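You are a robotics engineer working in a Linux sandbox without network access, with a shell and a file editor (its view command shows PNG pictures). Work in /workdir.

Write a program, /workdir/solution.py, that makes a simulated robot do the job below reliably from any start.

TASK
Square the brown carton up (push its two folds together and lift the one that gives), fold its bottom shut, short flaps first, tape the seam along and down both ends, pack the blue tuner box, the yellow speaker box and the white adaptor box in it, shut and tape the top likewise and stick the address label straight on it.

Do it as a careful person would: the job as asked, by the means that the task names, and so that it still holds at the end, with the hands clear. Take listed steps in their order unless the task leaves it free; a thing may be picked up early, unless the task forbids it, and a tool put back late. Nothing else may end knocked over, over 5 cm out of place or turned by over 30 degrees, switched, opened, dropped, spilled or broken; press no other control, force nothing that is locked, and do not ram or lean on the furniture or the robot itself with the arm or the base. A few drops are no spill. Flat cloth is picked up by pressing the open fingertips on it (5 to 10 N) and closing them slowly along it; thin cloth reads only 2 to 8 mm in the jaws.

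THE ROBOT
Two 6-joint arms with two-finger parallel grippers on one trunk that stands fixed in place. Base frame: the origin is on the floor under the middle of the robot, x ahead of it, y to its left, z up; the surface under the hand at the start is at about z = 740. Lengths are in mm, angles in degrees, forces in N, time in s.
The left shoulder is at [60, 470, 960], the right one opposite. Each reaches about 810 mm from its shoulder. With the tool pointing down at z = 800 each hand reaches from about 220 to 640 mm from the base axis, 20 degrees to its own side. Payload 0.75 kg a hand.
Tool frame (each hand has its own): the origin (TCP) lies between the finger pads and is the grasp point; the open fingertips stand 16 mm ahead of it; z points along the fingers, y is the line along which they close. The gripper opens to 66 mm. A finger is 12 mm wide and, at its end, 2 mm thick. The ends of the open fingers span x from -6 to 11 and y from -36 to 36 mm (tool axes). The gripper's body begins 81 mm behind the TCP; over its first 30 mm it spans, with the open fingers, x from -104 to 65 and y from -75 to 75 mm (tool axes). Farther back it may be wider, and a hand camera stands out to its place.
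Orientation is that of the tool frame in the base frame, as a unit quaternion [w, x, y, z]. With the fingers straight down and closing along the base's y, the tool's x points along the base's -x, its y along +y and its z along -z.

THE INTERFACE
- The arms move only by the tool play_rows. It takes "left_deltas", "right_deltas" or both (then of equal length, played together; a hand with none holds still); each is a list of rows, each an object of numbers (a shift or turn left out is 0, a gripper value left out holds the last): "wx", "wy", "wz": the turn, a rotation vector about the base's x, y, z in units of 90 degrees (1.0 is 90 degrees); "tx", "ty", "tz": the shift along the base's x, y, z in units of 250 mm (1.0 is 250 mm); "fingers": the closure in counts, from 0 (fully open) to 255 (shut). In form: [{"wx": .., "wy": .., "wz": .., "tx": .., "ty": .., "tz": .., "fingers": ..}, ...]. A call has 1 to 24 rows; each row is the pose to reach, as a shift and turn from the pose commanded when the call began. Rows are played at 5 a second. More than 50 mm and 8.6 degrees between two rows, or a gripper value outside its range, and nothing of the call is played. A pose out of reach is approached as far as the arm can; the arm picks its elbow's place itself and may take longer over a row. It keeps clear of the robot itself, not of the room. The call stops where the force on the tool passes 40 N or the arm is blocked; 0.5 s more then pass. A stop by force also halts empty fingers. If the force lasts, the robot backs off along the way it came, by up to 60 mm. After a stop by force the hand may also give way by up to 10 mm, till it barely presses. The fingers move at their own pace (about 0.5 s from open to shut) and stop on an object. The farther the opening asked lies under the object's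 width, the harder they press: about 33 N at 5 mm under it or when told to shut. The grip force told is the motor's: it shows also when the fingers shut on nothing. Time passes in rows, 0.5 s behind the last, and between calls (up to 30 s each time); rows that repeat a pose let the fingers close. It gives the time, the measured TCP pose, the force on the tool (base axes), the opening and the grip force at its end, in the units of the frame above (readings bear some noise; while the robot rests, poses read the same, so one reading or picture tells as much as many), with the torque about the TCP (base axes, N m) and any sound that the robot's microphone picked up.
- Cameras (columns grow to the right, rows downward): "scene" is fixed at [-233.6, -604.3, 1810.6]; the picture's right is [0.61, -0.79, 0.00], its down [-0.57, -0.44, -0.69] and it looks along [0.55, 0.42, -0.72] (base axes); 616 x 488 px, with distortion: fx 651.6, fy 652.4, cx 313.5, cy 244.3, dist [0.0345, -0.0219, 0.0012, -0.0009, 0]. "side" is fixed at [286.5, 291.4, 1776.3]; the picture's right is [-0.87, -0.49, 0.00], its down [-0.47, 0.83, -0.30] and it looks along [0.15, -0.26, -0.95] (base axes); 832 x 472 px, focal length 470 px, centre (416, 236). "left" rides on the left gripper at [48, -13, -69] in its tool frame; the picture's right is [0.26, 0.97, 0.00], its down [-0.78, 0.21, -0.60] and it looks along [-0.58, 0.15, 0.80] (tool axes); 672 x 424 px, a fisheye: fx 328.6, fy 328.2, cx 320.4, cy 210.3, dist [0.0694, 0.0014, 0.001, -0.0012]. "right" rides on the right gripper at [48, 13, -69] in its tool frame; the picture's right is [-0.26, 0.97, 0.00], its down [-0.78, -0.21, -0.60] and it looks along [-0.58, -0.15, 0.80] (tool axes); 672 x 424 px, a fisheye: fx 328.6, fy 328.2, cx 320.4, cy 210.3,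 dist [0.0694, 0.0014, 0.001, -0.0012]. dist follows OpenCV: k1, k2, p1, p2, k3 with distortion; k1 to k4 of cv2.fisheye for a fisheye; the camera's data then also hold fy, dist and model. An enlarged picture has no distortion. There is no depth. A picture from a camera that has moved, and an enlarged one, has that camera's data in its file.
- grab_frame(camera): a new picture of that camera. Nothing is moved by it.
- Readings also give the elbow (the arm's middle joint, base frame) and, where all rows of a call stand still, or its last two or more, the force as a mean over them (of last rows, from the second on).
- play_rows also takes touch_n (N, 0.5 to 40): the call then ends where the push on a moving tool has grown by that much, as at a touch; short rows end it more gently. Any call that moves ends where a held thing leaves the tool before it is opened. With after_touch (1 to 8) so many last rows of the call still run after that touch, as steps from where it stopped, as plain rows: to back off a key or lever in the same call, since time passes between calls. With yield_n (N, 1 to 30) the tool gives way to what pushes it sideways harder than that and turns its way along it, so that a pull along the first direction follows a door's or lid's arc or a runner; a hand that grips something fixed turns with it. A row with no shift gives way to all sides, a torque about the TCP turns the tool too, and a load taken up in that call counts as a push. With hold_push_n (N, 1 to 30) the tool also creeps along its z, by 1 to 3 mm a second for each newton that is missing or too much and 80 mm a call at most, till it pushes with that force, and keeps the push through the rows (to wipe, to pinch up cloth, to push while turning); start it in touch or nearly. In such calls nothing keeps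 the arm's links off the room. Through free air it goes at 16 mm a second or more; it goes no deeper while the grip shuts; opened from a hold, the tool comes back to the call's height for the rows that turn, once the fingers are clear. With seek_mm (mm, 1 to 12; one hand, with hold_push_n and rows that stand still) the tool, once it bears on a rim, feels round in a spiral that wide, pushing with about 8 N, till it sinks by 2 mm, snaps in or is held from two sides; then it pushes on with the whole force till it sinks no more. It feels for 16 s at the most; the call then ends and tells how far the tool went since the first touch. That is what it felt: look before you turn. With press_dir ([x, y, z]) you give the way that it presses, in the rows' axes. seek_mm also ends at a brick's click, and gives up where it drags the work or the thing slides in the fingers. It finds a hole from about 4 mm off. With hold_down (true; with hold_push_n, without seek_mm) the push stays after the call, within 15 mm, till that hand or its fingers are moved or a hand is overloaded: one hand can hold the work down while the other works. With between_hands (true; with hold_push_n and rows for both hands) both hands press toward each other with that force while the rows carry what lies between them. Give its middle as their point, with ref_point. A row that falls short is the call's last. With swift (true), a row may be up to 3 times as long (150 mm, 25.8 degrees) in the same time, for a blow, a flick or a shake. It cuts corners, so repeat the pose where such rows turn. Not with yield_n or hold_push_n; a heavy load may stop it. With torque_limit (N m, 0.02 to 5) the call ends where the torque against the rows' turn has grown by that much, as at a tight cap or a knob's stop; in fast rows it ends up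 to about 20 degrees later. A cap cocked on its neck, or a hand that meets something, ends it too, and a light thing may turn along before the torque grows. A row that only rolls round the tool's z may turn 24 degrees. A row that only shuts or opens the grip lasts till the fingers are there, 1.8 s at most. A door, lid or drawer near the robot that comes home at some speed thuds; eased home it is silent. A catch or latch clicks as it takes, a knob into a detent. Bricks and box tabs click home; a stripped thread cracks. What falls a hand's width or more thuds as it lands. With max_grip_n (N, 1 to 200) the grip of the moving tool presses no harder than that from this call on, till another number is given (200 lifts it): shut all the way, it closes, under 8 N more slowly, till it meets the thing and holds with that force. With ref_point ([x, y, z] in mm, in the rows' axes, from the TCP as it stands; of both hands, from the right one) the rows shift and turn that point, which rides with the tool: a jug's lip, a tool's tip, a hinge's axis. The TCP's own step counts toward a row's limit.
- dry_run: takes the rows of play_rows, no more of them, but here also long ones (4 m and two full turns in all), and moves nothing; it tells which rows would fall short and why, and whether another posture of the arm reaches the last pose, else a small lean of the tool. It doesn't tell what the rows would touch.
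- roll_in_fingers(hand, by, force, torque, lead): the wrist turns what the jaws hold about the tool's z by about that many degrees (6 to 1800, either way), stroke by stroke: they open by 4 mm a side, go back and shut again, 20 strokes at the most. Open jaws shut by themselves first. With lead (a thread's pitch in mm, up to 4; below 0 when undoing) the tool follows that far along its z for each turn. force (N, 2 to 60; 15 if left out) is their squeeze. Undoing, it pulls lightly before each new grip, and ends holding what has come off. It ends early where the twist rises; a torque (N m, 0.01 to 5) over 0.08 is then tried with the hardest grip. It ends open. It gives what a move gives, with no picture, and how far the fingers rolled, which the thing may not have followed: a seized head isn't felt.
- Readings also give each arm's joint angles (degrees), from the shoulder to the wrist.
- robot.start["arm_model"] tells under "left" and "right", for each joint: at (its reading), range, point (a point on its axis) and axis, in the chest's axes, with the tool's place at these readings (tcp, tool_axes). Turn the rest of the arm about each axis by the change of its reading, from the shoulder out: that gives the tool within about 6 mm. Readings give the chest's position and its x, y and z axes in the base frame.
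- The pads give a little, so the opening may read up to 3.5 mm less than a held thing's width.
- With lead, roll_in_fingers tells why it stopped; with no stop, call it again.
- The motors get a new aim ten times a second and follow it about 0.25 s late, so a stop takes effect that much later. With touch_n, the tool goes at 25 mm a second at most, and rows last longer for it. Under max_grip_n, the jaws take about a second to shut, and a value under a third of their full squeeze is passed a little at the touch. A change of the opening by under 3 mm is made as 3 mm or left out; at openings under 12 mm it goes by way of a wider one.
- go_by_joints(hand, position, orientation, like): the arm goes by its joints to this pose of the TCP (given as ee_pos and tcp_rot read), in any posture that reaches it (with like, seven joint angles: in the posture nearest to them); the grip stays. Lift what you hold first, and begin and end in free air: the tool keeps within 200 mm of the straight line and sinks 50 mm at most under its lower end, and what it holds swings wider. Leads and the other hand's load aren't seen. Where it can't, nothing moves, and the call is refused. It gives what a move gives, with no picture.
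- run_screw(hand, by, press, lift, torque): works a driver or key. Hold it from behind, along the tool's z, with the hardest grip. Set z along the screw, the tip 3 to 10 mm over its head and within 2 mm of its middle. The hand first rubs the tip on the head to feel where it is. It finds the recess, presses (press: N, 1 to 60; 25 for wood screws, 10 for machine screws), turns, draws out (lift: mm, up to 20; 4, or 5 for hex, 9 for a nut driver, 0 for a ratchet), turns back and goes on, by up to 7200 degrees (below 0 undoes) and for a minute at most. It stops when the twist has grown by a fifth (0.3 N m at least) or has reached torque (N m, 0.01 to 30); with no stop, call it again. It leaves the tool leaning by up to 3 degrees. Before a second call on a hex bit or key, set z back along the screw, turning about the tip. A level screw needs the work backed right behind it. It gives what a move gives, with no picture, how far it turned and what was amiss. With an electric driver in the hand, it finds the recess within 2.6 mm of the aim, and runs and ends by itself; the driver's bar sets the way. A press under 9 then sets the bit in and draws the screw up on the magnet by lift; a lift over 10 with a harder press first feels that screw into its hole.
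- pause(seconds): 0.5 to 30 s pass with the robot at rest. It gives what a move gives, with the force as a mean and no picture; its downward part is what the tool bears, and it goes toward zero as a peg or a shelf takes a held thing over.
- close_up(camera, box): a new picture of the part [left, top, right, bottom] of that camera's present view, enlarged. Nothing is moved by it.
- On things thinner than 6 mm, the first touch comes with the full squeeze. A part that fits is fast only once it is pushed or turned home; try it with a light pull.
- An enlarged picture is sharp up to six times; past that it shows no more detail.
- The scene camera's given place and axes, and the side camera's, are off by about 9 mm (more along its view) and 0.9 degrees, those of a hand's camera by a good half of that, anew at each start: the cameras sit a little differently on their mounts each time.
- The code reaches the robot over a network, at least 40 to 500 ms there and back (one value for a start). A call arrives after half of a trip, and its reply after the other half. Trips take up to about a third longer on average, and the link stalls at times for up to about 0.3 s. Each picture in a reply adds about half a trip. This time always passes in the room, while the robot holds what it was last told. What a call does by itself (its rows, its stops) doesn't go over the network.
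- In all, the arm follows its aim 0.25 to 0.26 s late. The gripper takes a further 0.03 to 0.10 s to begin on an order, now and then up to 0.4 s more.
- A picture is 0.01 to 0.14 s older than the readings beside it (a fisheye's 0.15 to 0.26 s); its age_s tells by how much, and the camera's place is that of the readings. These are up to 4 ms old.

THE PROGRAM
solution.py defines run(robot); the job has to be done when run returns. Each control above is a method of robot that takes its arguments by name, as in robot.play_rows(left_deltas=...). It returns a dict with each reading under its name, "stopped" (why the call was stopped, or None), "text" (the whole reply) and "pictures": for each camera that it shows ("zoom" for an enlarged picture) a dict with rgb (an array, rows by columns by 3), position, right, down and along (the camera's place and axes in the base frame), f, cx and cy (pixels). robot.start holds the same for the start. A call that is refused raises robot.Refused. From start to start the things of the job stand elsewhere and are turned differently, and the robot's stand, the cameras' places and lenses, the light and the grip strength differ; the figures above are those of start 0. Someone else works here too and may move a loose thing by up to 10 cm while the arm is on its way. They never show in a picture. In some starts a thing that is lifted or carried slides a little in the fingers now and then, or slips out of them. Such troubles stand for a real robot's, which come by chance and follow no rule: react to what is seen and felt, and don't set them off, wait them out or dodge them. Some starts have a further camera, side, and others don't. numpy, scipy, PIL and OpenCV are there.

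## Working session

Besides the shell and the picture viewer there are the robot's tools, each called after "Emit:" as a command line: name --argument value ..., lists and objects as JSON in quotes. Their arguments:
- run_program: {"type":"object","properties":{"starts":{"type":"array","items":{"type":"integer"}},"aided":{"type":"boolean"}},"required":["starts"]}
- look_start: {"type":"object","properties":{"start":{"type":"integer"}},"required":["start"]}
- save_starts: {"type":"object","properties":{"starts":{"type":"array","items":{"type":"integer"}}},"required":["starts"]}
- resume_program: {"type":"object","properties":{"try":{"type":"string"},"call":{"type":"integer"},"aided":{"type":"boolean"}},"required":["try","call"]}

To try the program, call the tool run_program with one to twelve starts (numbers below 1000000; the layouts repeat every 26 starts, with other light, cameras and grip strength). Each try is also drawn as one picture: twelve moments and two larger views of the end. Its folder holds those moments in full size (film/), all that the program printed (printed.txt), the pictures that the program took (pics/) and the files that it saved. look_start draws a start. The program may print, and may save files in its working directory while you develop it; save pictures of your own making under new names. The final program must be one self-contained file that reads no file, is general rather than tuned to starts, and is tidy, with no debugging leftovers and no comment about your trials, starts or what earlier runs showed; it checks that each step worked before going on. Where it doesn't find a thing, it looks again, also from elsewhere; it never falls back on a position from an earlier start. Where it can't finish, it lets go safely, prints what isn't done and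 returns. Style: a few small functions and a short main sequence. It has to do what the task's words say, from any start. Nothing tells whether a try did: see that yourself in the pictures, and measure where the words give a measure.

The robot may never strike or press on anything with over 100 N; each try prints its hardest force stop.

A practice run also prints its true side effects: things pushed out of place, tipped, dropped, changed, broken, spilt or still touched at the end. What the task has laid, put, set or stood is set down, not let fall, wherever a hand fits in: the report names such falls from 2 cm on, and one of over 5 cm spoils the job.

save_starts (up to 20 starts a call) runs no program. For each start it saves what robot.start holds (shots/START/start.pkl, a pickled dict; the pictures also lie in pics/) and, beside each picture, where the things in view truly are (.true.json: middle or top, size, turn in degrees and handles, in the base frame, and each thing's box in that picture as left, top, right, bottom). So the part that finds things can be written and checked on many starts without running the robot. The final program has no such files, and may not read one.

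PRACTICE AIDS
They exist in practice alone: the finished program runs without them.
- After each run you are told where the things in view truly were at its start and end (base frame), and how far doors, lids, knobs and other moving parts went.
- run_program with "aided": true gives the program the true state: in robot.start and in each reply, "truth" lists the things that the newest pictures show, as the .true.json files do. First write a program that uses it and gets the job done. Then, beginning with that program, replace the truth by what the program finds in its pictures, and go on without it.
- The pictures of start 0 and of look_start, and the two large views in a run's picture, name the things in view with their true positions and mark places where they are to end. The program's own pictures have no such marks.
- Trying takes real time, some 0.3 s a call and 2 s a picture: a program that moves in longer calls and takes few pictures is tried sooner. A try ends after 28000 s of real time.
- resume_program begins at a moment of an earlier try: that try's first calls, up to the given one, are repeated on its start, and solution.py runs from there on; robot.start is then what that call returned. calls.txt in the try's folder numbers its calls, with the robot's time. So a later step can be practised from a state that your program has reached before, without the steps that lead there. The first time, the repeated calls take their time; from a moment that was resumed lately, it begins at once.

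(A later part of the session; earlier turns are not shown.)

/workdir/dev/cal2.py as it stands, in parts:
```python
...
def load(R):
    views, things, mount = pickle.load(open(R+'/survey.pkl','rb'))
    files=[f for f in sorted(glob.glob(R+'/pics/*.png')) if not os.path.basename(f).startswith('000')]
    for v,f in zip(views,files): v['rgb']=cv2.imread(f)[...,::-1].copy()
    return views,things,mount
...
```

```bash
cd /workdir/dev && for f in e28 e29 e30 e31 e33 cal2 fing2 fit8; do echo "#### $f"; cat $f.py; done
```

```text
#### e28
def run(robot):
    b = Bot(robot); C = restore(b, '/workdir/runs/042_start7/laid.pkl')['C']; cams(); G = stood([410, 20])
    def L(C, p, d=0, xp=0): return C @ tool([xp, 124 + d + 6 * abs(sind(p)), 0], [sind(p), -cosd(p), 0], y=[0, 0, 1])
    def R(C, d=0):
        g = C[:3, 1]; k = np.clip(-g[0] / 0.73, 0, 1); p = 36 + 9 * k
        return tool(put(C, [0, -124 - d - 4, 0]), rz(-25 * k) @ g * cosd(p) - Z * sind(p), x=-g)
    def R2(C, p, d=0, xp=0): return C @ tool([xp, -124 - d - 6 * abs(sind(p)), 0], [sind(p), cosd(p), 0], y=[0, 0, -1])
    go = C[:3, 1]; Cs = [blend(C, G, t) for t in (.25, .5, .75, 1)]
    b.move(left=posture('left', [up(L(C, 62, 40), 90), L(C, 62, 30), L(G, 50)], b.q['left']), right=posture('right', [up(R(C, 40), 90), R(C, 30), R(G)], b.q['right']), lf=0, rf=255, free=1)
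    b.move(left=L(C, 62, 20), right=R(C, 20), mm=20, free=1); b.move(left=L(C, 62), right=R(C), mm=6, lp=-6 * go, rp=6 * go)
    b.move(left=[L(c, 62) for c in Cs], right=[R(c) for c in Cs], mm=12, deg=4, lp=-6 * Y, rp=6 * Y)
    b.move(left=L(G, 50, 25), right=R(G, 25), mm=8, lp=0 * Y, rp=0 * Y); c, _ = watch(b); C = c if FAKE_OK else G
    keep(b, 'round', C=C); go = C[:3, 1]
    for p in (30, 15, 0):
        b.move(left=L(C, p, 20), right=R2(C, p, 20), rf=0, mm=12, free=1)
        b.move(left=L(C, p), right=R2(C, p), mm=4, lp=-14 * go, rp=14 * go)
        b.move(left=up(L(C, p), 25), right=up(R2(C, p), 25), mm=5); watch(b)
        b.move(left=L(C, p), right=R2(C, p), mm=5)
        b.move(left=L(C, p, 20), right=R2(C, p, 20), mm=5, lp=0 * Y, rp=0 * Y)
    b.shot('left'); b.shot('right')
#### e29
def run(robot):
    b = Bot(robot); C = restore(b, '/workdir/runs/043_start7/round.pkl')['C']; cams()
    C = quarter(b, C, 5, 35, 0, 1, (410, -35)); keep(b, 'lying', C=C)
    if FAKE_OK and abs(C[2, 2]) < 0.95: return
    C = quarter(b, C, 26, 30, -12, -1, (375, -35)); keep(b, 'upright', C=C)
    if FAKE_OK and C[2, 0] < 0.95: return
    W = C @ OVER
    b.move(left=up(b.want('left'), 100), right=up(b.want('right'), 130), rf=100)
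    b.move(left=PARK, right=PARK, free=1)
    go, side = W[:3, 1], W[:3, 2]; floor = put(W, [44.7, 0, 0])
    for p, yaw, size, y, z, tilt in (([547, 318, 768], -86, [120, 50, 40], 55, 3, 12), ([452, 317, 766], -89, [110, 42, 36], 61, 43, 13), ([352, 316, 772], -92, [140, 54, 48], -8, -2, 0)):
        B = level(p, yaw + 180); K = pose([-21, 0, size[2] / 2 - 3], aim([-sind(25), 0, -cosd(25)], x=X))
        R = np.column_stack([-side, -go, Z])
        D = pose(floor + go * y + Z * (z + size[2] / 2 + size[1] / 2 * sind(tilt)), turn(side, tilt) @ R)
        A = pose(floor + go * 25 + Z * 222, R); M = pose(floor + go * (y - 6 * tilt / 12) + Z * 125, D[:3, :3])
        goto(b, 'left', [up(B @ K, 120), B @ K, up(B @ K, 220), A @ K, M @ K, D @ K], lf=0)
        b.move(left=up(B @ K, 40), free=1); b.move(left=up(B @ K, 35), free=1); b.move(left=B @ K, mm=8)
        b.move(left=[B @ K] * 6, lf=255, max_grip_n=15)
        b.move(left=[up(B @ K, 30)], mm=10); b.move(left=[up(B @ K, 220), A @ K], mm=25, free=1)
        b.move(left=M @ K, mm=12, free=1); b.move(left=D @ K, mm=8); work(b, W)
        b.move(left=[D @ K] * 4, lf=255 * (1 - (size[1] + 8) / 66))
        b.move(left=[M @ K, A @ K], mm=12); b.move(left=up(B @ K, 220), free=1); W2 = work(b, W, 'side')
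    keep(b, 'packed', W=W2)
#### e30
def run(robot):
    b = Bot(robot); W = restore(b, '/workdir/runs/044_start7/packed.pkl')['W']; cams(); G = upright([395, -20], 57)
    def both(ls, rs, **k): return dict(left=[poke(W, 1, *p, **k) for p in ls], right=[poke(W, 3, *p, **k) for p in rs])
    a = [(0, 130, 35)]; b.move(**{h: posture(h, v, b.q[h]) for h, v in both(a, a, off=30).items()}, lf=255, rf=255, free=1)
    a = [(0, 65, 35)]; b.move(**both(a, a, off=25), free=1)
    a = [(0, 65, 35), (20, 65, 35), (45, 65, 35), (70, 62, 30), (98, 60, 25)]
    b.move(**both(a, a + [(125, 60, 18), (145, 62, 10)]), mm=10); work(b, W)
    a = [(100, 60, 25), (70, 62, 30), (45, 65, 35), (25, 120, 35)]; b.move(**both(a[1:], a), mm=12); W = work(b, W)
    def nip(i, d): return tool(put(W @ panel(i), [-d, 0, 0]) + 6 * W[:3, 2], -Z * cosd(12) + W[:3, 2] * sind(12), x=-W[:3, 2])
    b.move(left=up(b.want('left'), 30), right=up(b.want('right'), 30), rf=0, free=1)
    b.move(left=PARK, right=nip(3, -100), free=1)
    b.move(right=nip(3, -40), free=1); b.move(right=nip(3, 30), mm=10)
    for f in (150, 216): b.move(right=[nip(3, 30)] * 2, rf=f)
    b.move(right=[nip(3, 30)] * 3, rf=0); b.move(right=nip(3, -100), mm=15); W = work(b, W)
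    grip = lambda C: tool(put(C @ panel(0), [86.5 - 28, 0, 0]), -Z * cosd(25) + C[:3, 1] * sind(25), x=C[:3, 1])
    b.move(right=up(b.want('right'), 30), rf=100, free=1)
    goto(b, 'right', [up(grip(W), 60), grip(W), grip(G)])
    b.move(right=grip(W), mm=15); b.move(right=[grip(W)] * 3, rf=255)
    b.move(right=[up(grip(W), 4)] + [up(grip(blend(W, G, t)), 4) for t in (.33, .66, 1)], mm=12, deg=4); b.move(right=grip(G), mm=5)
    b.move(right=[grip(G)] * 3, rf=100); b.move(right=up(grip(G), 70), mm=15)
    W = work(b, G); keep(b, 'turned', W=W)
    go, side = W[:3, 1], W[:3, 2]; top = put(W, [-52.7, 0, 0])
    press = lambda a, r: tool(put(W @ panel(1, 90, -1, a), [r, 0, -2]) + 30 * side, -Z * cosd(10) - side * sind(10), x=-side)
    front = lambda a, r, off=2: pose(-40 * go) @ poke(W, 0, a, r, 40, off, yaw=40)
    rear = lambda a, r, off=2: pose(30 * go) @ poke(W, 2, a, r, 40, off, yaw=50)
    b.move(left=posture('left', [up(press(30, 65), 70), press(30, 65), press(98, 58)], b.q['left']), right=posture('right', [front(0, 130, 30), front(0, 70), front(90, 60)], b.q['right']), lf=255, rf=255, free=1)
    b.move(left=press(30, 65), right=front(0, 70, 25), mm=20, free=1)
    b.move(left=[press(55, 62), press(80, 60), press(99, 58)], mm=8); b.move(left=[press(99, 58)] * 3, lp=-10 * Z); work(b, W)
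    b.move(right=[front(0, 70), front(20, 70), front(45, 68)], mm=8); work(b, W)
    b.move(right=[front(70, 64), front(90, 60)], mm=8); b.move(right=[front(90, 60)] * 3, rp=-10 * Z); work(b, W)
    b.move(left=[press(88, 58), up(press(88, 58), 90)], lp=0 * Z, mm=15)
    goto(b, 'left', [rear(0, 130, 30), rear(0, 70), rear(90, 60)]); b.move(left=rear(0, 70, 25), free=1)
    b.move(left=[rear(0, 70), rear(20, 70), rear(45, 68), rear(70, 64), rear(90, 60), rear(100, 60)], mm=8); work(b, W)
    b.move(left=[rear(70, 62), rear(45, 65), rear(25, 120)], mm=12); W2 = work(b, W)
    hold = lambda z, y=70: tool(top + go * y + Z * z, -Z * cosd(43) - go * sind(43), x=go)
    goto(b, 'left', [hold(100), hold(0)], lf=0)
    b.move(left=hold(0), mm=8); b.move(left=[hold(0)] * 3, lp=-12 * Z); work(b, W)
    b.move(right=[front(70, 62), front(45, 110)], rp=0 * Z, mm=12); b.move(right=PARK, rf=60, free=1); W = work(b, W)
    b.shot('side', around(SCENE['side'], put(fk('right', PARK), [0, 0, 300]), 250)); b.say(b.truth.get('red tape gun'))
    keep(b, 'held', W=W)
#### e31
def run(robot):
    b = Bot(robot); e = restore(b, '/workdir/runs/046_start7/gun.pkl'); W, K = e['W'], e['K']; cams(); b.load['right'] = 0.37; b.calls = 424
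    if FAKE_OK: b.last = robot.start
    for h in SIDE: b.q[h] = b.joints(h)
    b.swing('left', PARK); b.swing('right', np.array([10, -30, 120, 0, -20, 0.]))
    def see(): b.shot('scene', around(SCENE['scene'], put(b.at('right'), [40, 0, 0]), 200)); gunline(b)
    see()
    for q in ([10, -20, 110, 0, 30, 0.], [10, -20, 110, 0, 60, -90.]):
        try: b.swing('right', np.array(q)); see(); break
        except robot.Refused as e: b.say(q, e); b.calls += 1
    else: b.move(right=np.array([10, -30, 120, 0, 50, 0.]), deg=5)
    W = work(b, W)
    lay_gun(b, level([421, -473, 777], -5)); keep(b, 'laid', W=W)
    go, side = W[:3, 1], W[:3, 2]; top = put(W, [-52.7, 0, 0])
    goto(b, 'right', [cam_at(b, 'right', top - go * 250 - side * 140 + Z * 90, top - go * 120 - Z * 30, down=Z)]); b.shot('right', [200, 90, 440, 330])
    L = level([513, -354, 823], -5); T = lambda d, p=35: tool(put(L, [-57 + 16 - d, 0, 0]), L[:3, 0] * cosd(p) - Z * sind(p), y=Z)
    if posture('right', [up(T(40), 80), T(0)], b.q['right']) is None: T = lambda d, p=35: tool(put(L, [-57 + 16 - d, 0, 0]), L[:3, 0] * cosd(p) - Z * sind(p), y=-Z)
    b.move(right=up(b.want('right'), 60)); goto(b, 'right', [up(T(50), 60), T(0)], rf=150)
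    b.move(right=T(50), free=1); b.shot('right'); b.shot('scene', around(SCENE['scene'], L[:3, 3], 120)); b.say(b.truth.get('address label'))
    keep(b, 'near', W=W)
    b.shot('side', around(SCENE['side'], [740, -100, 850], 170))
#### e33
def run(robot):
    b = Bot(robot); W = restore(b, '/workdir/runs/049_start7/near.pkl')['W']; cams()
    L = level([513, -354, 823], -5)
    def T(F, x, z, p, s=1): return F @ pose([x, 0, z], ry(p)) @ tool([0, 0, 0], rz(-30) @ X, y=s * Z)
    def see(p=None, mm=130):
        b.shot('scene', around(SCENE['scene'], put(b.want('right'), [0, 0, 50]) if p is None else p, mm)); t = b.truth.get('address label')
        if t: b.say('   LABEL', {k: v for k, v in t.items() if k in ('yaw', 'tilt', 'foot_top_z')}, 'in D', put(np.linalg.inv(D), t['centre']), 'tool', put(np.linalg.inv(b.at('right')), t['centre']))
    go, side = W[:3, 1], W[:3, 2]; top = put(W, [-52.7, 0, 0]); D = pose(top - 45 * side, np.column_stack([go, -side, Z]))
    b.say(D.round(2), yaw_of(D))
    b.move(right=T(L, -41 - 40, 0, 38), mm=15, free=1); b.move(right=T(L, -41 - 20, 0, 38), mm=10, free=1); b.move(right=T(L, -41, 0, 38), mm=6)
    b.move(right=[T(L, -41, 0, 38)] * 3, rf=255); see()
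    b.move(right=[T(L, -46, 20, 38), T(L, -51, 55, 38), T(L, -51, 130, 30)], mm=8); see()
    tilt = lambda y, z, lat=0: tool(put(D, [y, lat, z]), -Z * cosd(43) - go * sind(43), x=go)
    goto(b, 'left', [tilt(110, 110), tilt(40, 0), tilt(-52, 0)], lf=255 * (1 - 40 / 66))
    q = posture("right", [T(D, -20, 130, 25), T(D, -40, 5, 40)], b.q["right"]); b.move(right=[(q + b.q["right"]) / 2 - [0, 22, 0, 0, 0, 0], q], free=1); b.say("moment", moment("right", q)); b.move(right=[T(D, -20, 80, 25)], free=1); see(top, 160); keep(b, 'over', W=W)
    b.move(right=[T(D, -20, 60, 25), T(D, -30, 45, 27)], mm=5); see(top, 160)
    b.move(right=[T(D, -37, 25, 32), T(D, -40, 5, 40)], mm=5); see(top, 160)
    b.move(left=tilt(42, 25), free=1); b.move(left=tilt(42, 0), mm=5, lp=-8 * Z); b.move(left=tilt(5, 0), mm=8); see(top, 160)
    b.move(right=[T(D, -40, 8, 40)] * 3, rf=255 * (1 - 12 / 66)); see(top, 160)
    b.move(right=[T(D, -62, 10, 40), T(D, -90, 25, 40)], mm=5); see(top, 160)
    b.move(right=T(D, -130, 110, 40), free=1)
    b.move(left=tilt(-50, 0), mm=8); see(top, 160)
    b.move(left=tilt(-50, 30), lp=0 * Z, mm=8); b.move(left=tilt(80, 120)); see(top, 160)
    b.shot('side', around(SCENE['side'], top, 160)); keep(b, 'done', W=W)
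#### cal2
import pickle, glob, sys, time, os
from steps import *
from multiprocessing import Pool
cv2.setNumThreads(1)
class B(Bot):
    def __init__(s): pass
def load(R):
    views, things, mount = pickle.load(open(R+'/survey.pkl','rb'))
    files=[f for f in sorted(glob.glob(R+'/pics/*.png')) if not os.path.basename(f).startswith('000')]
    for v,f in zip(views,files): v['rgb']=cv2.imread(f)[...,::-1].copy()
    return views,things,mount
def dress(b,views,i,bias):
    v=views[i]; h=v['hand']; o=views[i^1]; rough=not bias[h].any()
    q=v['read']+b.error(h,v['read'],bias[h]); T=fk(h,q); v=placed(v,T@b.mount[h]@nudge(bias[h][6:12]))
    hidden=paint(v,np.concatenate([fingers(T,66,6 if rough else 2),arm_blocks(o['hand'],o['read']+b.error(o['hand'],o['read'],bias[o['hand']]),66,25 if rough else 5)]))
    hidden[[0,1,-2,-1]]=hidden[:,[0,1,-2,-1]]=1
    smooth=cv2.GaussianBlur(v['rgb'].astype(np.float32),(0,0),0.7)
    return dict(v,smooth=smooth,chroma=chroma(smooth),clear=(1-hidden).astype(np.float32))
def one(R):
    views,things,mount=load(R); b=B(); b.mount=mount; z={h:np.zeros(16) for h in SIDE}
    t=time.time(); bias,C,found=solve_bias(b,[dress(b,views,i,z) for i in range(12)])
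    c=things['brown carton']; moved=[n for n in things if 'centre' in things[n] and len({tuple(v['truth'][n]['centre']) for v in views if n in v['truth']})>1]
    pickle.dump(bias,open(R+'/bias.pkl','wb'))
    return '%s t%.0f dC %s dyaw %.1f z %s found %s moved %s'%(R[-7:],time.time()-t,C[:2,3]-c['centre'][:2],yaw_of(C)-90-c['yaw'],c['foot_top_z'],(np.array(found)*100).astype(int),moved)
if __name__=='__main__':
    for s in Pool(2).imap(one,sorted(glob.glob('../runs/054_*'))): print(s)
#### fing2
from cal2 import *
np.set_printoptions(precision=1)
def finger(p,s):
    x0,x1,t,xa,xb,ya,yb,z=p; y=34
    return np.array([[x,s*b,zz] for xs,zz,ys in (((xa,xb),-15,(y+ya,y+yb)),((x0,x1),z,(y,y+t))) for x in xs for b in ys],float)
two=lambda p:np.array([finger(p,1),finger(p,-1)])
P0=np.array([-6,6,2.5,-17,17,1,13,16.5])
data=[]
for R in sorted(glob.glob('../runs/054_*')):
    views,things,mount=load(R)
    for k,h in enumerate(SIDE):
        im=np.max([v['rgb'] for v in views[k:12:2]],0); M=mount[h]
        sm=cv2.GaussianBlur(im.astype(np.float32),(0,0),.7); lum=sm.mean(2); hi=np.median(lum[:100]); lo=np.percentile(lum[150:],15)
        like=np.clip((hi*.5+lo*.5-lum)/(hi-lo)*3+.5,0,1).astype(np.float32)
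        v=dict(placed(views[k],M),rgb=im,smooth=sm,clear=np.ones_like(lum)); W,p,n=outline(v,two(P0),2); Pts=W@two(P0).reshape(-1,3); keep=Pts[:,2]>-12; Pts,n=Pts[keep],n[keep]
        g=np.arange(-16,17,2.); G=np.stack(np.meshgrid(g,g,g),-1).reshape(-1,3); bl=cv2.GaussianBlur(like,(0,0),4)
        uv=project(v,(Pts[None]+G[:,None]).reshape(-1,3)).reshape(len(G),-1,2); sc=(sample(bl,uv-5*n)-sample(bl,uv+5*n)).mean(1); d=G[sc.argmax()]
        data.append([v,like,M,np.r_[-M[:3,:3].T@d,0,0,0],h,R,lo,hi])
p=P0.copy(); SG=np.array([4,4,7,.35,.35,.35])
def hits_of(D,p,reach):
    v=placed(D[0],D[2]@nudge(D[3])); W,t,n,m=edge_hits(v,two(p),D[1],reach,1.5); k=(W@two(p).reshape(-1,3))[:,2]>-12; return W[k],t[k],n[k],m
for reach in (10,6,3,3):
    H=[hits_of(D,p,reach) for D in data]
    def cost(x):
        r=np.concatenate([misses(placed(D[0],D[2]@nudge(x[8+6*i:14+6*i])),two(x[:8]),h) for i,(D,h) in enumerate(zip(data,H))])/max(.7,reach/5)
        return np.r_[np.sign(r)*np.sqrt(np.log1p(r*r))*.5,(x[8:].reshape(-1,6)/SG).ravel(),(x[:8]-P0)/[1,2,1,9,9,3,9,.5]]
    x=least_squares(cost,np.r_[p,np.ravel([D[3] for D in data])],max_nfev=8).x; p=x[:8]
    for i,D in enumerate(data): D[3]=x[8+6*i:14+6*i]
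    print(reach,p)
N=np.array([D[3] for D in data]); print('mean',N.mean(0),'std',N.std(0))
ims=[]
for D in data:
    bias,C=pickle.load(open(D[5]+'/truebias.pkl','rb')); b0=pickle.load(open(D[5]+'/bias.pkl','rb')); v=placed(D[0],D[2]@nudge(D[3])); r=misses(v,two(p),hits_of(D,p,3))
    print(D[5][-7:],D[4][0],D[3],'carton',b0[D[4]][6:9],'true',bias[D[4]][6:9],'n',len(r),'med %.2f'%np.median(np.abs(r)),int(D[6]),int(D[7]))
    im=D[0]['rgb'].copy(); im=cv2.resize(im,None,fx=2,fy=2)
    for u in outline(v,two(p),1.5)[1]: cv2.circle(im,tuple((u*2+.5).round().astype(int)),1,(255,0,0),-1)
    ims.append(im[180:600,200:1150])
cv2.imwrite('/tmp/m.png',np.vstack([np.hstack(ims[:2]),np.hstack(ims[18:20])])[...,::-1])
A=np.array([pickle.load(open(D[5]+'/bias.pkl','rb'))[D[4]][6:9] for D in data]); print('diff',(N[:,:3]-A).mean(0),(N[:,:3]-A).std(0))
pickle.dump((p,[(D[5],D[4],D[3]) for D in data]),open('/tmp/fing.pkl','wb'))
#### fit8
import pickle
from bot import *
np.set_printoptions(precision=3)
D=pickle.load(open('/tmp/obs3.pkl','rb')); n=24; NP=4
def chain(h,q):
    m=-SIDE[h]; sh=np.array([60.,470*SIDE[h],960]); A=rz(m*q[0]); B=A@ry(q[1]); el=sh+B@[59.6,0,300]; C=B@ry(q[2]-90); w=el+300*C[:,0]
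    Dm=C@rx(m*q[3]); E=Dm@ry(q[4]); R=E@rx(m*q[5])
    return np.array([sh,sh,el,w,w,w]),np.array([m*Z,A[:,1],A[:,1],m*C[:,0],Dm[:,1],m*E[:,0]]),pose(w+199.8*R[:,0],R@FLANGE)
def weight(h,q):
    P,A,T=chain(h,q); t=lambda p,kg:(A*np.cross(p-P,-9.81e-3*kg*Z)).sum(1)
    return t(.25*P[1]+.75*P[2],.79)*[1,1,0,0,0,0]+t(.38*P[2]+.62*P[3],.73)*[1,1,1,0,0,0]+t(put(T,[0,0,-75]),.955)
W=[weight(d['h'],d['q']) for d in D]
for fixed in (0,1):
    rows=[];rhs=[];w=[]
    for d,g in zip(D,W):
        for j in range(6):
            s=np.sign(d['trav'][j]); r=np.zeros(6*n+6*NP); r[6*d['k']:6*d['k']+6]=-d['A'][j]
            r[6*n+NP*j:6*n+NP*j+NP]=[-g[j]*(1-fixed),s,s*abs(g[j]),d['speed'][j]]
            rows.append(r); rhs.append(d['lag'][j]+fixed*np.degrees(g[j]/STIFF[j])); w.append([1,1,1,.7,.7,.5][j]*(abs(d['trav'][j])>[.5,2.5,1,.5,.5,.5][j])*(abs(d['q'][4])>25 or j<3))
    A=np.array(rows); y=np.array(rhs); w=np.array(w)
    x=np.linalg.lstsq(np.vstack([A*w[:,None],np.eye(A.shape[1])*0.01]),np.r_[y*w,np.zeros(A.shape[1])],rcond=None)[0]
    res=np.where(w>0,y-A@x,np.nan).reshape(-1,6); print('rms',np.nanstd(res,0)); P=x[6*n:].reshape(6,NP); print(P.T); print('kp',57.3/(P[:,0]+1e-9))
    print('start z',x[:6*n].reshape(n,6)[:,2].round(0)+10)
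    full=(y-A@x).reshape(-1,6); m=np.isfinite(res).all(1); e=np.array([d['J']@r for d,r in zip(D,full)]); print('cart',e[m].std(0))
```

```bash
cd /workdir && cat dev/fake.py dev/mont.py dev/plot.py; ls runs | tail -30; ls runs/054_start0 runs/054_start0/pics | head -70; sed -n '/^def run/,$p' solution.py
```

```text
"""Offline check of solution.py: follows the rows exactly, no physics. usage: fake.py [state.pkl]"""
import sys, os, pickle, importlib.util, numpy as np
os.makedirs('/tmp/fake', exist_ok=True); os.chdir('/tmp/fake')
spec = importlib.util.spec_from_file_location('sol', '/workdir/solution.py'); S = importlib.util.module_from_spec(spec); spec.loader.exec_module(S)
start = pickle.load(open('/workdir/shots/7/start.pkl', 'rb'))
class Fake:
    class Refused(Exception): pass
    def __init__(s): s.start = start
    def grab_frame(s, camera): return {'truth': list(s.bot.truth.values()) if hasattr(s, 'bot') else [], 'pictures': {camera: start['pictures'].get(camera, start['pictures']['scene'])}}
    def close_up(s, camera, box): return s.grab_frame(camera)
    def pause(s, seconds): return s.bot.last
fake = Fake()
from scipy.spatial import cKDTree
def cloud(blocks):
    t = np.linspace(0, 1, 8); w = np.array([[(a if i & 4 else 1 - a) * (b if i & 2 else 1 - b) * (c if i & 1 else 1 - c) for i in range(8)] for a in t for b in t for c in t if {a, b, c} & {0, 1}])
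    return (w @ blocks).reshape(-1, 3)
def dist(P, c, size, yaw):
    d = np.abs((P - c) @ S.rz(yaw)) - np.array(size) / 2
    return (np.linalg.norm(np.maximum(d, 0), axis=1) + np.minimum(d.max(1), 0)).min()
OBST = {'blue': ([547, 318, 768], [120, 50, 40], -86), 'yellow': ([452, 317, 766], [110, 42, 36], -89), 'white': ([352, 316, 772], [140, 54, 48], -92),
        'oboard': ([442, 317, 744], [220, 340, 8], -89), 'feeder': ([539, -356, 786], [118, 120, 75], -95)}
def play(self, paths, fingers={}, free=False, push={}, **kw):
    fake.bot = self; self.calls += 1; last = dict(self.last); msg = ''
    for h, path in paths.items():
        self.q[h] = q = path[-1]
        last[h + '_joint angles'] = np.insert(q - self.error(h, q), 2, 0)
        if fingers.get(h) is not None: last[h + '_finger_gap'] = 66 * (1 - fingers[h] / 255)
        P = np.concatenate([cloud(S.hand_blocks(S.fk(h, p), last[h + '_finger_gap'])) for p in path])
        low = min(S.hand_blocks(S.fk(h, p), last[h + '_finger_gap'])[2:, :, 2].min() for p in path)
        near = min((dist(P, *o), n) for n, o in OBST.items())
        W = np.concatenate([cloud(S.arm_blocks(h, p)[:-1]) for p in path]); body = np.maximum(W[:, 0] - 190, W[:, 2] - 838).min()
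        if body < 20: msg += ' BODY %.0f' % body
        msg += ' %s q %s low %.0f tip %.0f %s %.0f' % (h[0], q.round(), low - 740, P[:, 2].min() - 740, near[1], near[0])
    if len(paths):
        A, B = (cloud(S.arm_blocks(h, self.q[h])) for h in S.SIDE)
        msg += ' | %.0f' % cKDTree(A).query(B)[0].min()
    last['stopped'] = None; self.last = last
    self.say('  #%d n=%d' % (self.calls, len(path)) + msg)
    return True
S.Bot.play = play
S.Bot.swing = lambda self, h, q: play(self, {h: list(np.linspace(self.q[h], q, 12))})
S.Bot.say = lambda self, *a: print(*a)
S.peek = lambda *a, **k: None
S.keep = lambda *a, **k: None
S.run(fake)
#!/usr/bin/env python3
"""mont.py RUN pattern... [-c cols] [-s scale] -> /tmp/m.png"""
import sys, glob, os
from PIL import Image, ImageDraw
a=sys.argv[1:]; cols=3; sc=1.0; out='/tmp/m.png'
if '-c' in a: i=a.index('-c'); cols=int(a[i+1]); del a[i:i+2]
if '-s' in a: i=a.index('-s'); sc=float(a[i+1]); del a[i:i+2]
if '-o' in a: i=a.index('-o'); out=a[i+1]; del a[i:i+2]
run=a[0]
if run=='last': d=sorted(glob.glob('/workdir/runs/*'),key=lambda p:(int(os.path.basename(p).split('_')[0]),os.path.getmtime(p)))[-1]
else: d=sorted(glob.glob(f'/workdir/runs/{run}*'))[-1]
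fs=[]
for p in a[1:]:
    fs+=sorted(f for f in (glob.glob(f'{d}/pics/{p}*') or glob.glob(f'{d}/{p}*')) if f.endswith(('.png','.jpg')) and (not os.path.basename(f).startswith('000') or p.startswith('000')))
ims=[Image.open(f).convert('RGB') for f in fs]
ims=[i.resize((int(i.size[0]*sc),int(i.size[1]*sc)),Image.LANCZOS) for i in ims]
W=max(i.size[0] for i in ims);H=max(i.size[1] for i in ims); cols=min(cols,len(ims))
o=Image.new('RGB',(W*cols,H*((len(ims)+cols-1)//cols)))
for k,(i,f) in enumerate(zip(ims,fs)):
    ImageDraw.Draw(i).text((3,3),os.path.basename(f)[:-4],fill=(0,255,0)); o.paste(i,((k%cols)*W,(k//cols)*H))
o.save(out); print(d,len(fs),o.size)
import numpy as np, cv2
def scatter(x,y,c=None,title='',size=(260,220)):
    w,h=size; im=np.full((h,w,3),255,np.uint8); x=np.asarray(x,float); y=np.asarray(y,float)
    x0,x1,y0,y1=x.min(),x.max()+1e-9,y.min(),y.max()+1e-9
    U=lambda a:(10+(a-x0)/(x1-x0)*(w-20)); V=lambda a:(h-10-(a-y0)/(y1-y0)*(h-30))
    cv2.line(im,(int(U(0)),0),(int(U(0)),h),(200,200,200)); cv2.line(im,(0,int(V(0))),(w,int(V(0))),(200,200,200))
    col=np.random.default_rng(1).integers(0,220,(100,3))
    for i in range(len(x)): cv2.circle(im,(int(U(x[i])),int(V(y[i]))),1,(0,0,0) if c is None else tuple(map(int,col[int(c[i])%100])),-1)
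    cv2.putText(im,'%s x%.2g..%.2g y%.2g..%.2g'%(title,x0,x1,y0,y1),(2,12),0,0.38,(0,0,200)); cv2.rectangle(im,(0,0),(w-1,h-1),(0,0,0))
    return im
def grid(rows,path='/tmp/m.png'): cv2.imwrite(path,np.vstack([np.hstack(r) for r in rows]))
036_start7
037_start7
038_start7
039_start7
040_start7
041_start7
042_start7
043_start7
044_start7
045_start7
046_start7
047_start7
048_start7
049_start7
050_start7
051_start7
052_start7
053_start7
054_start0
054_start10
054_start13
054_start14
054_start17
054_start18
054_start19
054_start2
054_start21
054_start4
054_start5
054_start9
runs/054_start0:
bias.pkl
calls.pkl
calls.txt
film
film.png
log.txt
pics
printed.txt
rec.pkl
solution.py
survey.pkl
truebias.pkl

runs/054_start0/pics:
000_left.json
000_left.png
000_right.json
000_right.png
000_scene.json
000_scene.png
000_side.json
000_side.png
003_left.json
003_left.png
004_right.json
004_right.png
009_left.json
009_left.png
010_right.json
010_right.png
015_left.json
015_left.png
016_right.json
016_right.png
020_left.json
020_left.png
021_right.json
021_right.png
025_left.json
025_left.png
026_right.json
026_right.png
030_left.json
030_left.png
031_right.json
031_right.png
033_left.json
033_left.png
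034_right.json
034_right.png
037_left.json
037_left.png
038_right.json
038_right.png
040_left.json
040_left.png
041_right.json
041_right.png
def run(robot):
    robot = Recorder(robot); b = Bot(robot); things = dict(b.truth); views = []
    try:
        for q in SURVEY:
            b.move(left=q, right=q, free=0.7); b.move(left=q, right=q)
            for h in SIDE: views.append(b.look(h)); things.update(b.truth); views[-1]['truth'] = b.truth
        for eye, at in (((300, 360, 1180), (500, 360, 760)), ((330, 330, 1050), (480, 330, 760)), ((270, 230, 1240), (410, 0, 840))):
            b.move(**{h: posture(h, [tool(np.multiply(eye, [1, s, 1]), np.multiply(np.subtract(at, eye), [1, s, 1]) + [60, 0, 0], x=-X, ahead=-69)], PARK) for h, s in SIDE.items()})
            for h in SIDE: views.append(b.look(h)); things.update(b.truth); views[-1]['truth'] = b.truth
        pickle.dump(([{k: x for k, x in v.items() if k not in ('smooth', 'chroma', 'rgb', 'clear')} for v in views], things, b.mount), open('survey.pkl', 'wb'))
        rng = np.random.default_rng(int(b.last['time'] * 1000) % 1000); n = 0
        while n < 22:
            Ts = {h: tool(np.array([rng.uniform(300, 560), s * rng.uniform(130, 450), rng.uniform(900, 1000)]), rz(s * rng.uniform(-90, 20)) @ ry(-rng.uniform(0, 55)) @ -Z, x=rz(rng.uniform(-70, 70)) @ -X) for h, s in SIDE.items()}
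            qs = {h: posture(h, [T, pose([0, 0, -30]) @ T], PARK) for h, T in Ts.items()}
            if any(q is None or q[4] < 15 or hand_blocks(fk(h, q))[..., 2].min() < 895 or (SIDE[h] * hand_blocks(fk(h, q))[..., 1]).min() < 30 for h, q in qs.items()): continue
            if any(hand_blocks(fk(h, b.q[h] + t * (q - b.q[h])))[..., 2].min() < 880 for h, q in qs.items() for t in (.25, .5, .75)): continue
            n += 1; b.move(**qs); d = rng.normal(0, 9, 3).clip(-20, 20)
            try: b.move(**{h: pose(d) @ T for h, T in Ts.items()}, mm=8)
            except ValueError: pass
    finally:
        robot.save()
```

View /workdir/start0/pics/000_side.png

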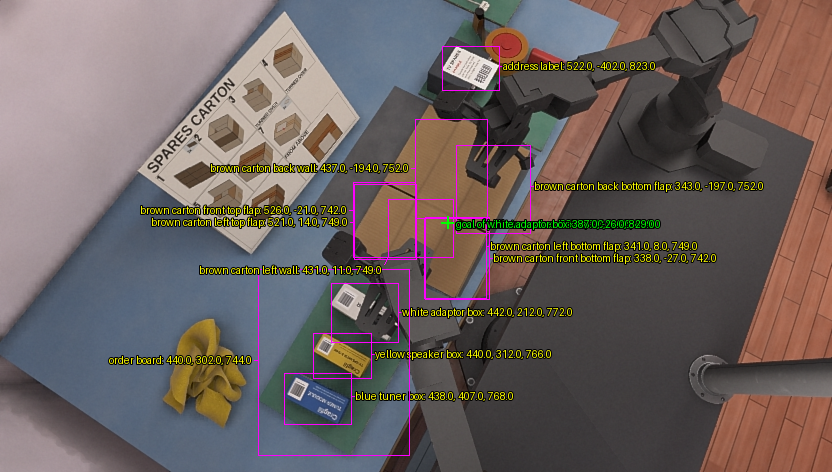

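```bash
cd /workdir/dev && python3 - <<'E'
import pickle, numpy as np
L=pickle.load(open('layouts.pkl','rb'))
print(type(L), list(L)[:3] if isinstance(L,dict) else len(L))
t=L[0] if not isinstance(L,dict) else L[0]
for n,v in t.items(): print(n, {k:x for k,x in v.items() if k not in ('box','name')})
E
tail -5 /workdir/runs/054_start0/calls.txt; head -8 /workdir/runs/054_start0/calls.txt; cat /workdir/runs/054_start0/pics/003_left.json
```

```text
<class 'dict'> [0, 1, 2]
brown carton {'centre': [432.0, -24.0, 742.0], 'size': [240.0, 101.0, 4.0], 'yaw': -88.0, 'tilt': 0, 'foot_top_z': [740.0, 744.0]}
blue tuner box {'centre': [438.0, 407.0, 768.0], 'size': [120.0, 50.0, 40.0], 'yaw': 5.0, 'tilt': 0, 'foot_top_z': [748.0, 788.0]}
brown carton inside {'top': [387.0, -26.0, 829.0], 'size': [228.0, 158.0], 'yaw': -88.0}
yellow speaker box {'centre': [440.0, 312.0, 766.0], 'size': [110.0, 42.0, 36.0], 'yaw': 1.0, 'tilt': 0, 'foot_top_z': [748.0, 784.0]}
white adaptor box {'centre': [442.0, 212.0, 772.0], 'size': [140.0, 54.0, 48.0], 'yaw': -2.0, 'tilt': 0, 'foot_top_z': [748.0, 796.0]}
address label {'centre': [522.0, -402.0, 823.0], 'size': [76.0, 114.0, 0.0], 'yaw': -89.0, 'tilt': 0, 'foot_top_z': [822.0, 824.0]}
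order board {'centre': [440.0, 302.0, 744.0], 'size': [220.0, 340.0, 8.0], 'yaw': 1.0, 'tilt': 0, 'foot_top_z': [740.0, 748.0]}
brown carton front bottom flap {'centre': [338.0, -27.0, 742.0], 'handles': [[302.0, 10.0, 742.0]], 'moves': 'turns', 'axis': [-0.03, 1.0, 0.0], 'pivot': [381.0, -26.0, 742.0], 'now': -0.0, 'shut_open': [90.0, 0.0]}
brown carton back bottom flap {'centre': [343.0, -197.0, 752.0], 'handles': [[310.0, -237.0, 751.0]], 'moves': 'turns', 'axis': [0.03, -1.0, 0.0], 'pivot': [387.0, -196.0, 752.0], 'now': 0.1, 'shut_open': [90.0, 0.0]}
brown carton left bottom flap {'centre': [341.0, 8.0, 749.0], 'handles': [[307.0, -21.0, 749.0]], 'moves': 'turns', 'axis': [0.03, -1.0, 0.03], 'pivot': [384.0, 9.0, 749.0], 'now': 0.1, 'shut_open': [90.0, 0.0]}
brown carton back wall {'centre': [437.0, -194.0, 752.0], 'moves': 'turns', 'axis': [-1.0, -0.03, 0.0], 'pivot': [441.0, -314.0, 750.0], 'now': 178.0, 'shut_open': [90.0, 0.0]}
brown carton left wall {'centre': [431.0, 11.0, 749.0], 'moves': 'turns', 'axis': [-1.0, -0.03, 0.0], 'pivot': [433.0, -74.0, 750.0], 'now': 2.0, 'shut_open': [90.0, 0.0]}
brown carton right bottom flap {'centre': [348.0, -232.0, 745.0], 'handles': [[313.0, -206.0, 744.0]], 'moves': 'turns', 'axis': [-0.03, 1.0, -0.03], 'pivot': [392.0, -231.0, 745.0], 'now': -0.1, 'shut_open': [90.0, 0.0]}
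brown carton right wall {'centre': [438.0, -230.0, 745.0], 'moves': 'turns', 'axis': [-1.0, -0.03, 0.0], 'pivot': [436.0, -144.0, 744.0], 'now': 2.0, 'shut_open': [90.0, 0.0]}
brown carton left top flap {'centre': [521.0, 14.0, 749.0], 'handles': [[555.0, 15.0, 749.0]], 'moves': 'turns', 'axis': [-0.03, 1.0, -0.03], 'pivot': [477.0, 12.0, 749.0], 'now': 0.1, 'shut_open': [90.0, 0.0]}
brown carton front top flap {'centre': [526.0, -21.0, 742.0], 'handles': [[560.0, -20.0, 742.0]], 'moves': 'turns', 'axis': [0.03, -1.0, 0.0], 'pivot': [482.0, -23.0, 742.0], 'now': -0.0, 'shut_open': [90.0, 0.0]}
packing board {'centre': [453.0, -459.0, 744.0], 'size': [260.0, 340.0, 8.0], 'yaw': -89.0, 'tilt': 0, 'foot_top_z': [740.0, 748.0]}
red tape gun {'centre': [443.0, -531.0, 777.0], 'size': [307.0, 125.0, 58.0], 'yaw': 1.0, 'tilt': 0, 'foot_top_z': [748.0, 806.0], 'handles': [[349.0, -550.0, 777.0]]}
label feeder {'centre': [548.0, -402.0, 785.0], 'size': [120.0, 118.0, 75.0], 'yaw': -89.0, 'tilt': 0, 'foot_top_z': [748.0, 823.0]}
brown carton back top flap {'centre': [531.0, -191.0, 752.0], 'handles': [[566.0, -190.0, 751.0]], 'moves': 'turns', 'axis': [-0.03, 1.0, 0.0], 'pivot': [488.0, -193.0, 752.0], 'now': 0.1, 'shut_open': [90.0, 0.0]}
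brown carton right top flap {'centre': [528.0, -226.0, 745.0], 'handles': [[563.0, -225.0, 745.0]], 'moves': 'turns', 'axis': [0.03, -1.0, 0.03], 'pivot': [485.0, -228.0, 745.0], 'now': -0.1, 'shut_open': [90.0, 0.0]}
75 129.5 s play_rows
76 132.0 s play_rows
77 133.2 s play_rows
78 135.7 s play_rows
79 136.6 s play_rows
1 2.5 s play_rows
2 3.5 s play_rows
3 3.6 s grab_frame
4 3.9 s grab_frame
5 9.7 s play_rows
6 11.0 s play_rows
7 11.9 s play_rows
8 12.0 s grab_frame
{"position": [191.9, 351.7, 1121.9], "right": [0.13, 0.8716, -0.4726], "down": [0.7916, 0.1958, 0.5788], "along": [0.597, -0.4494, -0.6645], "f": 328.6, "cx": 320.4, "cy": 210.3, "fy": 328.2, "dist": [0.0694, 0.0014, 0.001, -0.0012], "model": "fisheye", "age_s": 0.199}
```

```bash
cd /workdir && python3 dev/mont.py 054_start0 003 004 009 010 015 016 020 021 025 026 030 031 -c 4 -s .62
```

```text
/workdir/runs/054_start0 12 (1664, 786)
```

View /tmp/m.png

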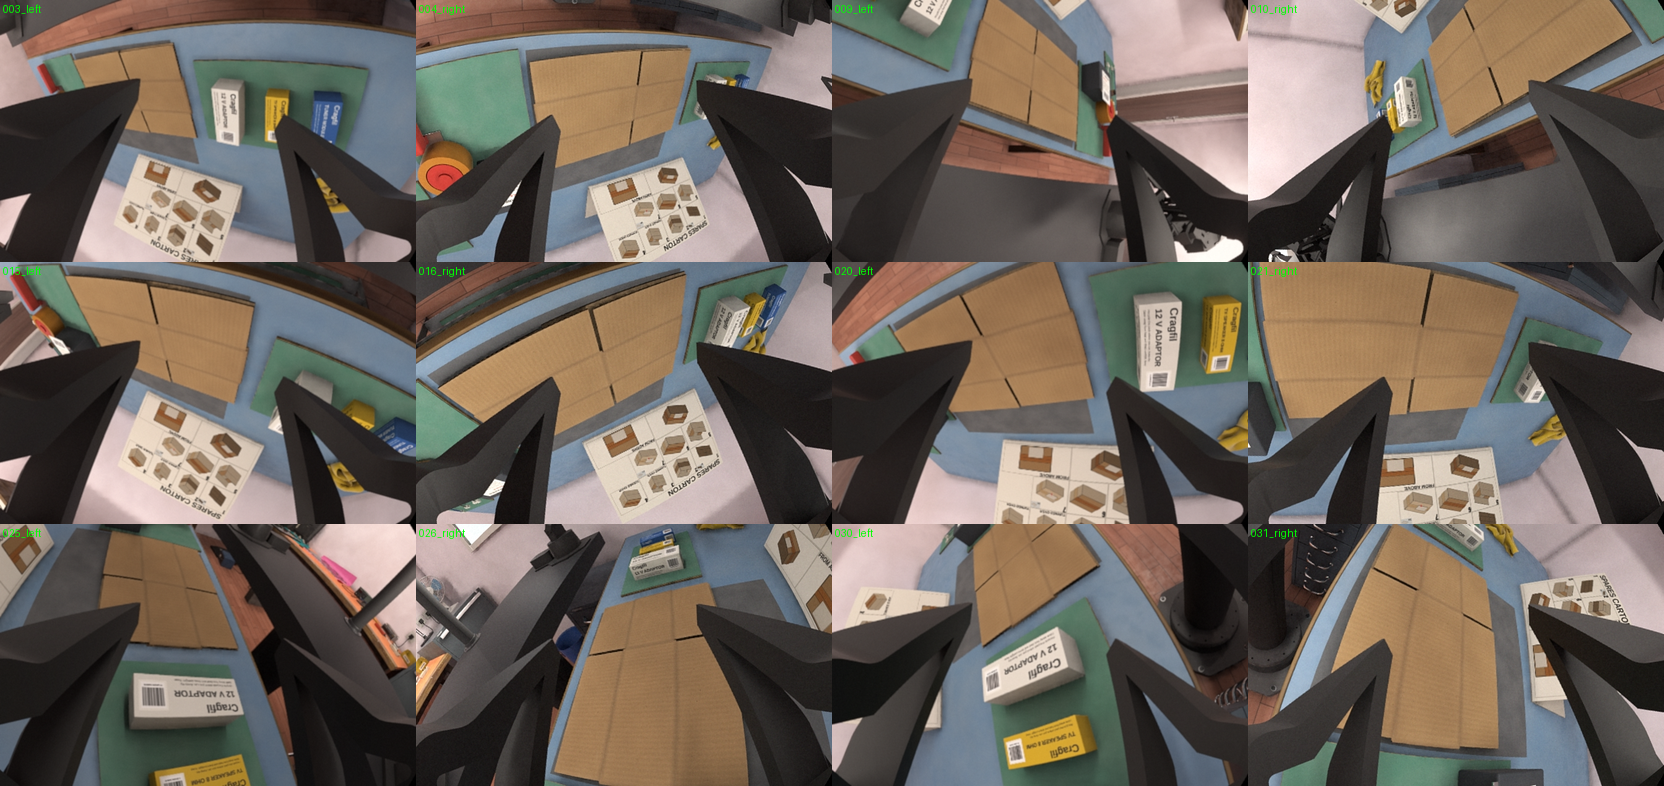

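```bash
cd /workdir && python3 - <<'E'
import pickle, numpy as np, cv2
ims=[]
for s in range(26):
    d=pickle.load(open(f'shots/{s}/start.pkl','rb')); p=d['pictures']['scene']['rgb']
    im=cv2.resize(p,(256,203),interpolation=cv2.INTER_AREA); cv2.putText(im,str(s),(3,16),0,.6,(0,255,0),2); ims.append(im)
ims+= [ims[0]*0]*2
cv2.imwrite('/tmp/m.png',np.vstack([np.hstack(ims[i:i+7]) for i in range(0,28,7)])[...,::-1])
L=pickle.load(open('dev/layouts.pkl','rb'))
for s,t in L.items():
    f=lambda n:('%4.0f %4.0f %4.0f'%(*t[n]['centre'][:2],t[n]['yaw']) if n in t else ' '*14)
    print('%2d'%s,'|'.join(f(n) for n in ('brown carton','order board','blue tuner box','white adaptor box','address label','red tape gun')))
E
```

```text
 0  432  -24  -88| 440  302    1| 438  407    5| 442  212   -2| 522 -402  -89| 443 -531    1
 1  467  125  -90| 467  380  -90| 572  380  -86| 377  380  -93| 537 -265  -90|              
 2  410   59  -84| 480  377  -95| 584  369  -91| 390  385  -98| 589 -297 -106| 476 -396  -16
 3  452    1  -78| 465  296  -86| 570  303  -82| 376  289  -89| 545 -349  -93|              
 4  458   -9  -92| 573  304   86| 468  311   90| 663  298   83| 537 -365  -90| 456 -491    0
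 5  472  -41 -101| 482  318    1| 480  423    4| 483  228   -2| 597 -410  -90| 517 -537    0
 6  454  100  -85| 548  377  -90| 653  377  -87| 458  378  -93| 528 -251  -89|              
 7  391   70  -90| 442  317  -89| 547  318  -86| 352  316  -92| 513 -354  -95|              
 8  419   97  -96|              | 414  551   14| 450  359    7| 558 -256  -98|              
 9  487   82 -104| 541  382  -91| 646  381  -87| 451  383  -94| 597 -250  -97| 500 -365   -7
10  480  158  -90| 472  467  -97| 576  454  -94| 383  479 -100| 538 -205  -96| 443 -322   -6
11  468  123  -86| 591  404   91| 486  403   94| 681  405   88| 587 -265  -90|              
12  427   61  -91| 493  350  -80| 596  368  -76| 404  334  -83| 555 -300  -89|              
13  501    9  -90| 454  337   90| 349  337   93| 544  336   87| 536 -356  -93| 448 -478   -3
14  467   86 -104| 478  352  -89| 583  354  -85| 388  350  -92| 537 -315  -90| 456 -442    0
15  472  -36  -75| 480  235  -94| 584  227  -91| 390  242  -97| 537 -415  -90|              
16  463  -40  -78| 475  267  -90| 580  267  -86| 385  266  -93| 569 -408  -95|              
17  467  -25  -90| 434  273    0| 434  378    4| 434  183   -3| 537 -415  -90| 456 -542    0
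18  428  117  -66| 446  390  -96| 550  379  -92| 356  399  -99| 516 -260  -93| 428 -382   -3
19  484  168 -107| 456  453  -82| 560  467  -79| 367  441  -85| 559 -209  -91| 476 -335   -1
20  447  140  -82| 434  464 -180| 435  359 -176| 433  554  177| 537 -265  -90|              
21  485   22  -83| 461  346    7| 448  450   11| 472  257    4| 583 -357  -92| 498 -481   -2
22  460  -17 -105| 491  300  -97| 595  287  -93| 401  311 -100| 561 -348  -94|              
23               |              | 584  332  -96| 392  365 -103| 532 -303  -89|              
24  467   75  -90| 467  330  -90| 572  330  -87| 377  330  -93| 537 -315  -90|              
25  467   75  -90| 467  330  -90| 572  330  -86| 377  330  -93| 537 -315  -90|              
```

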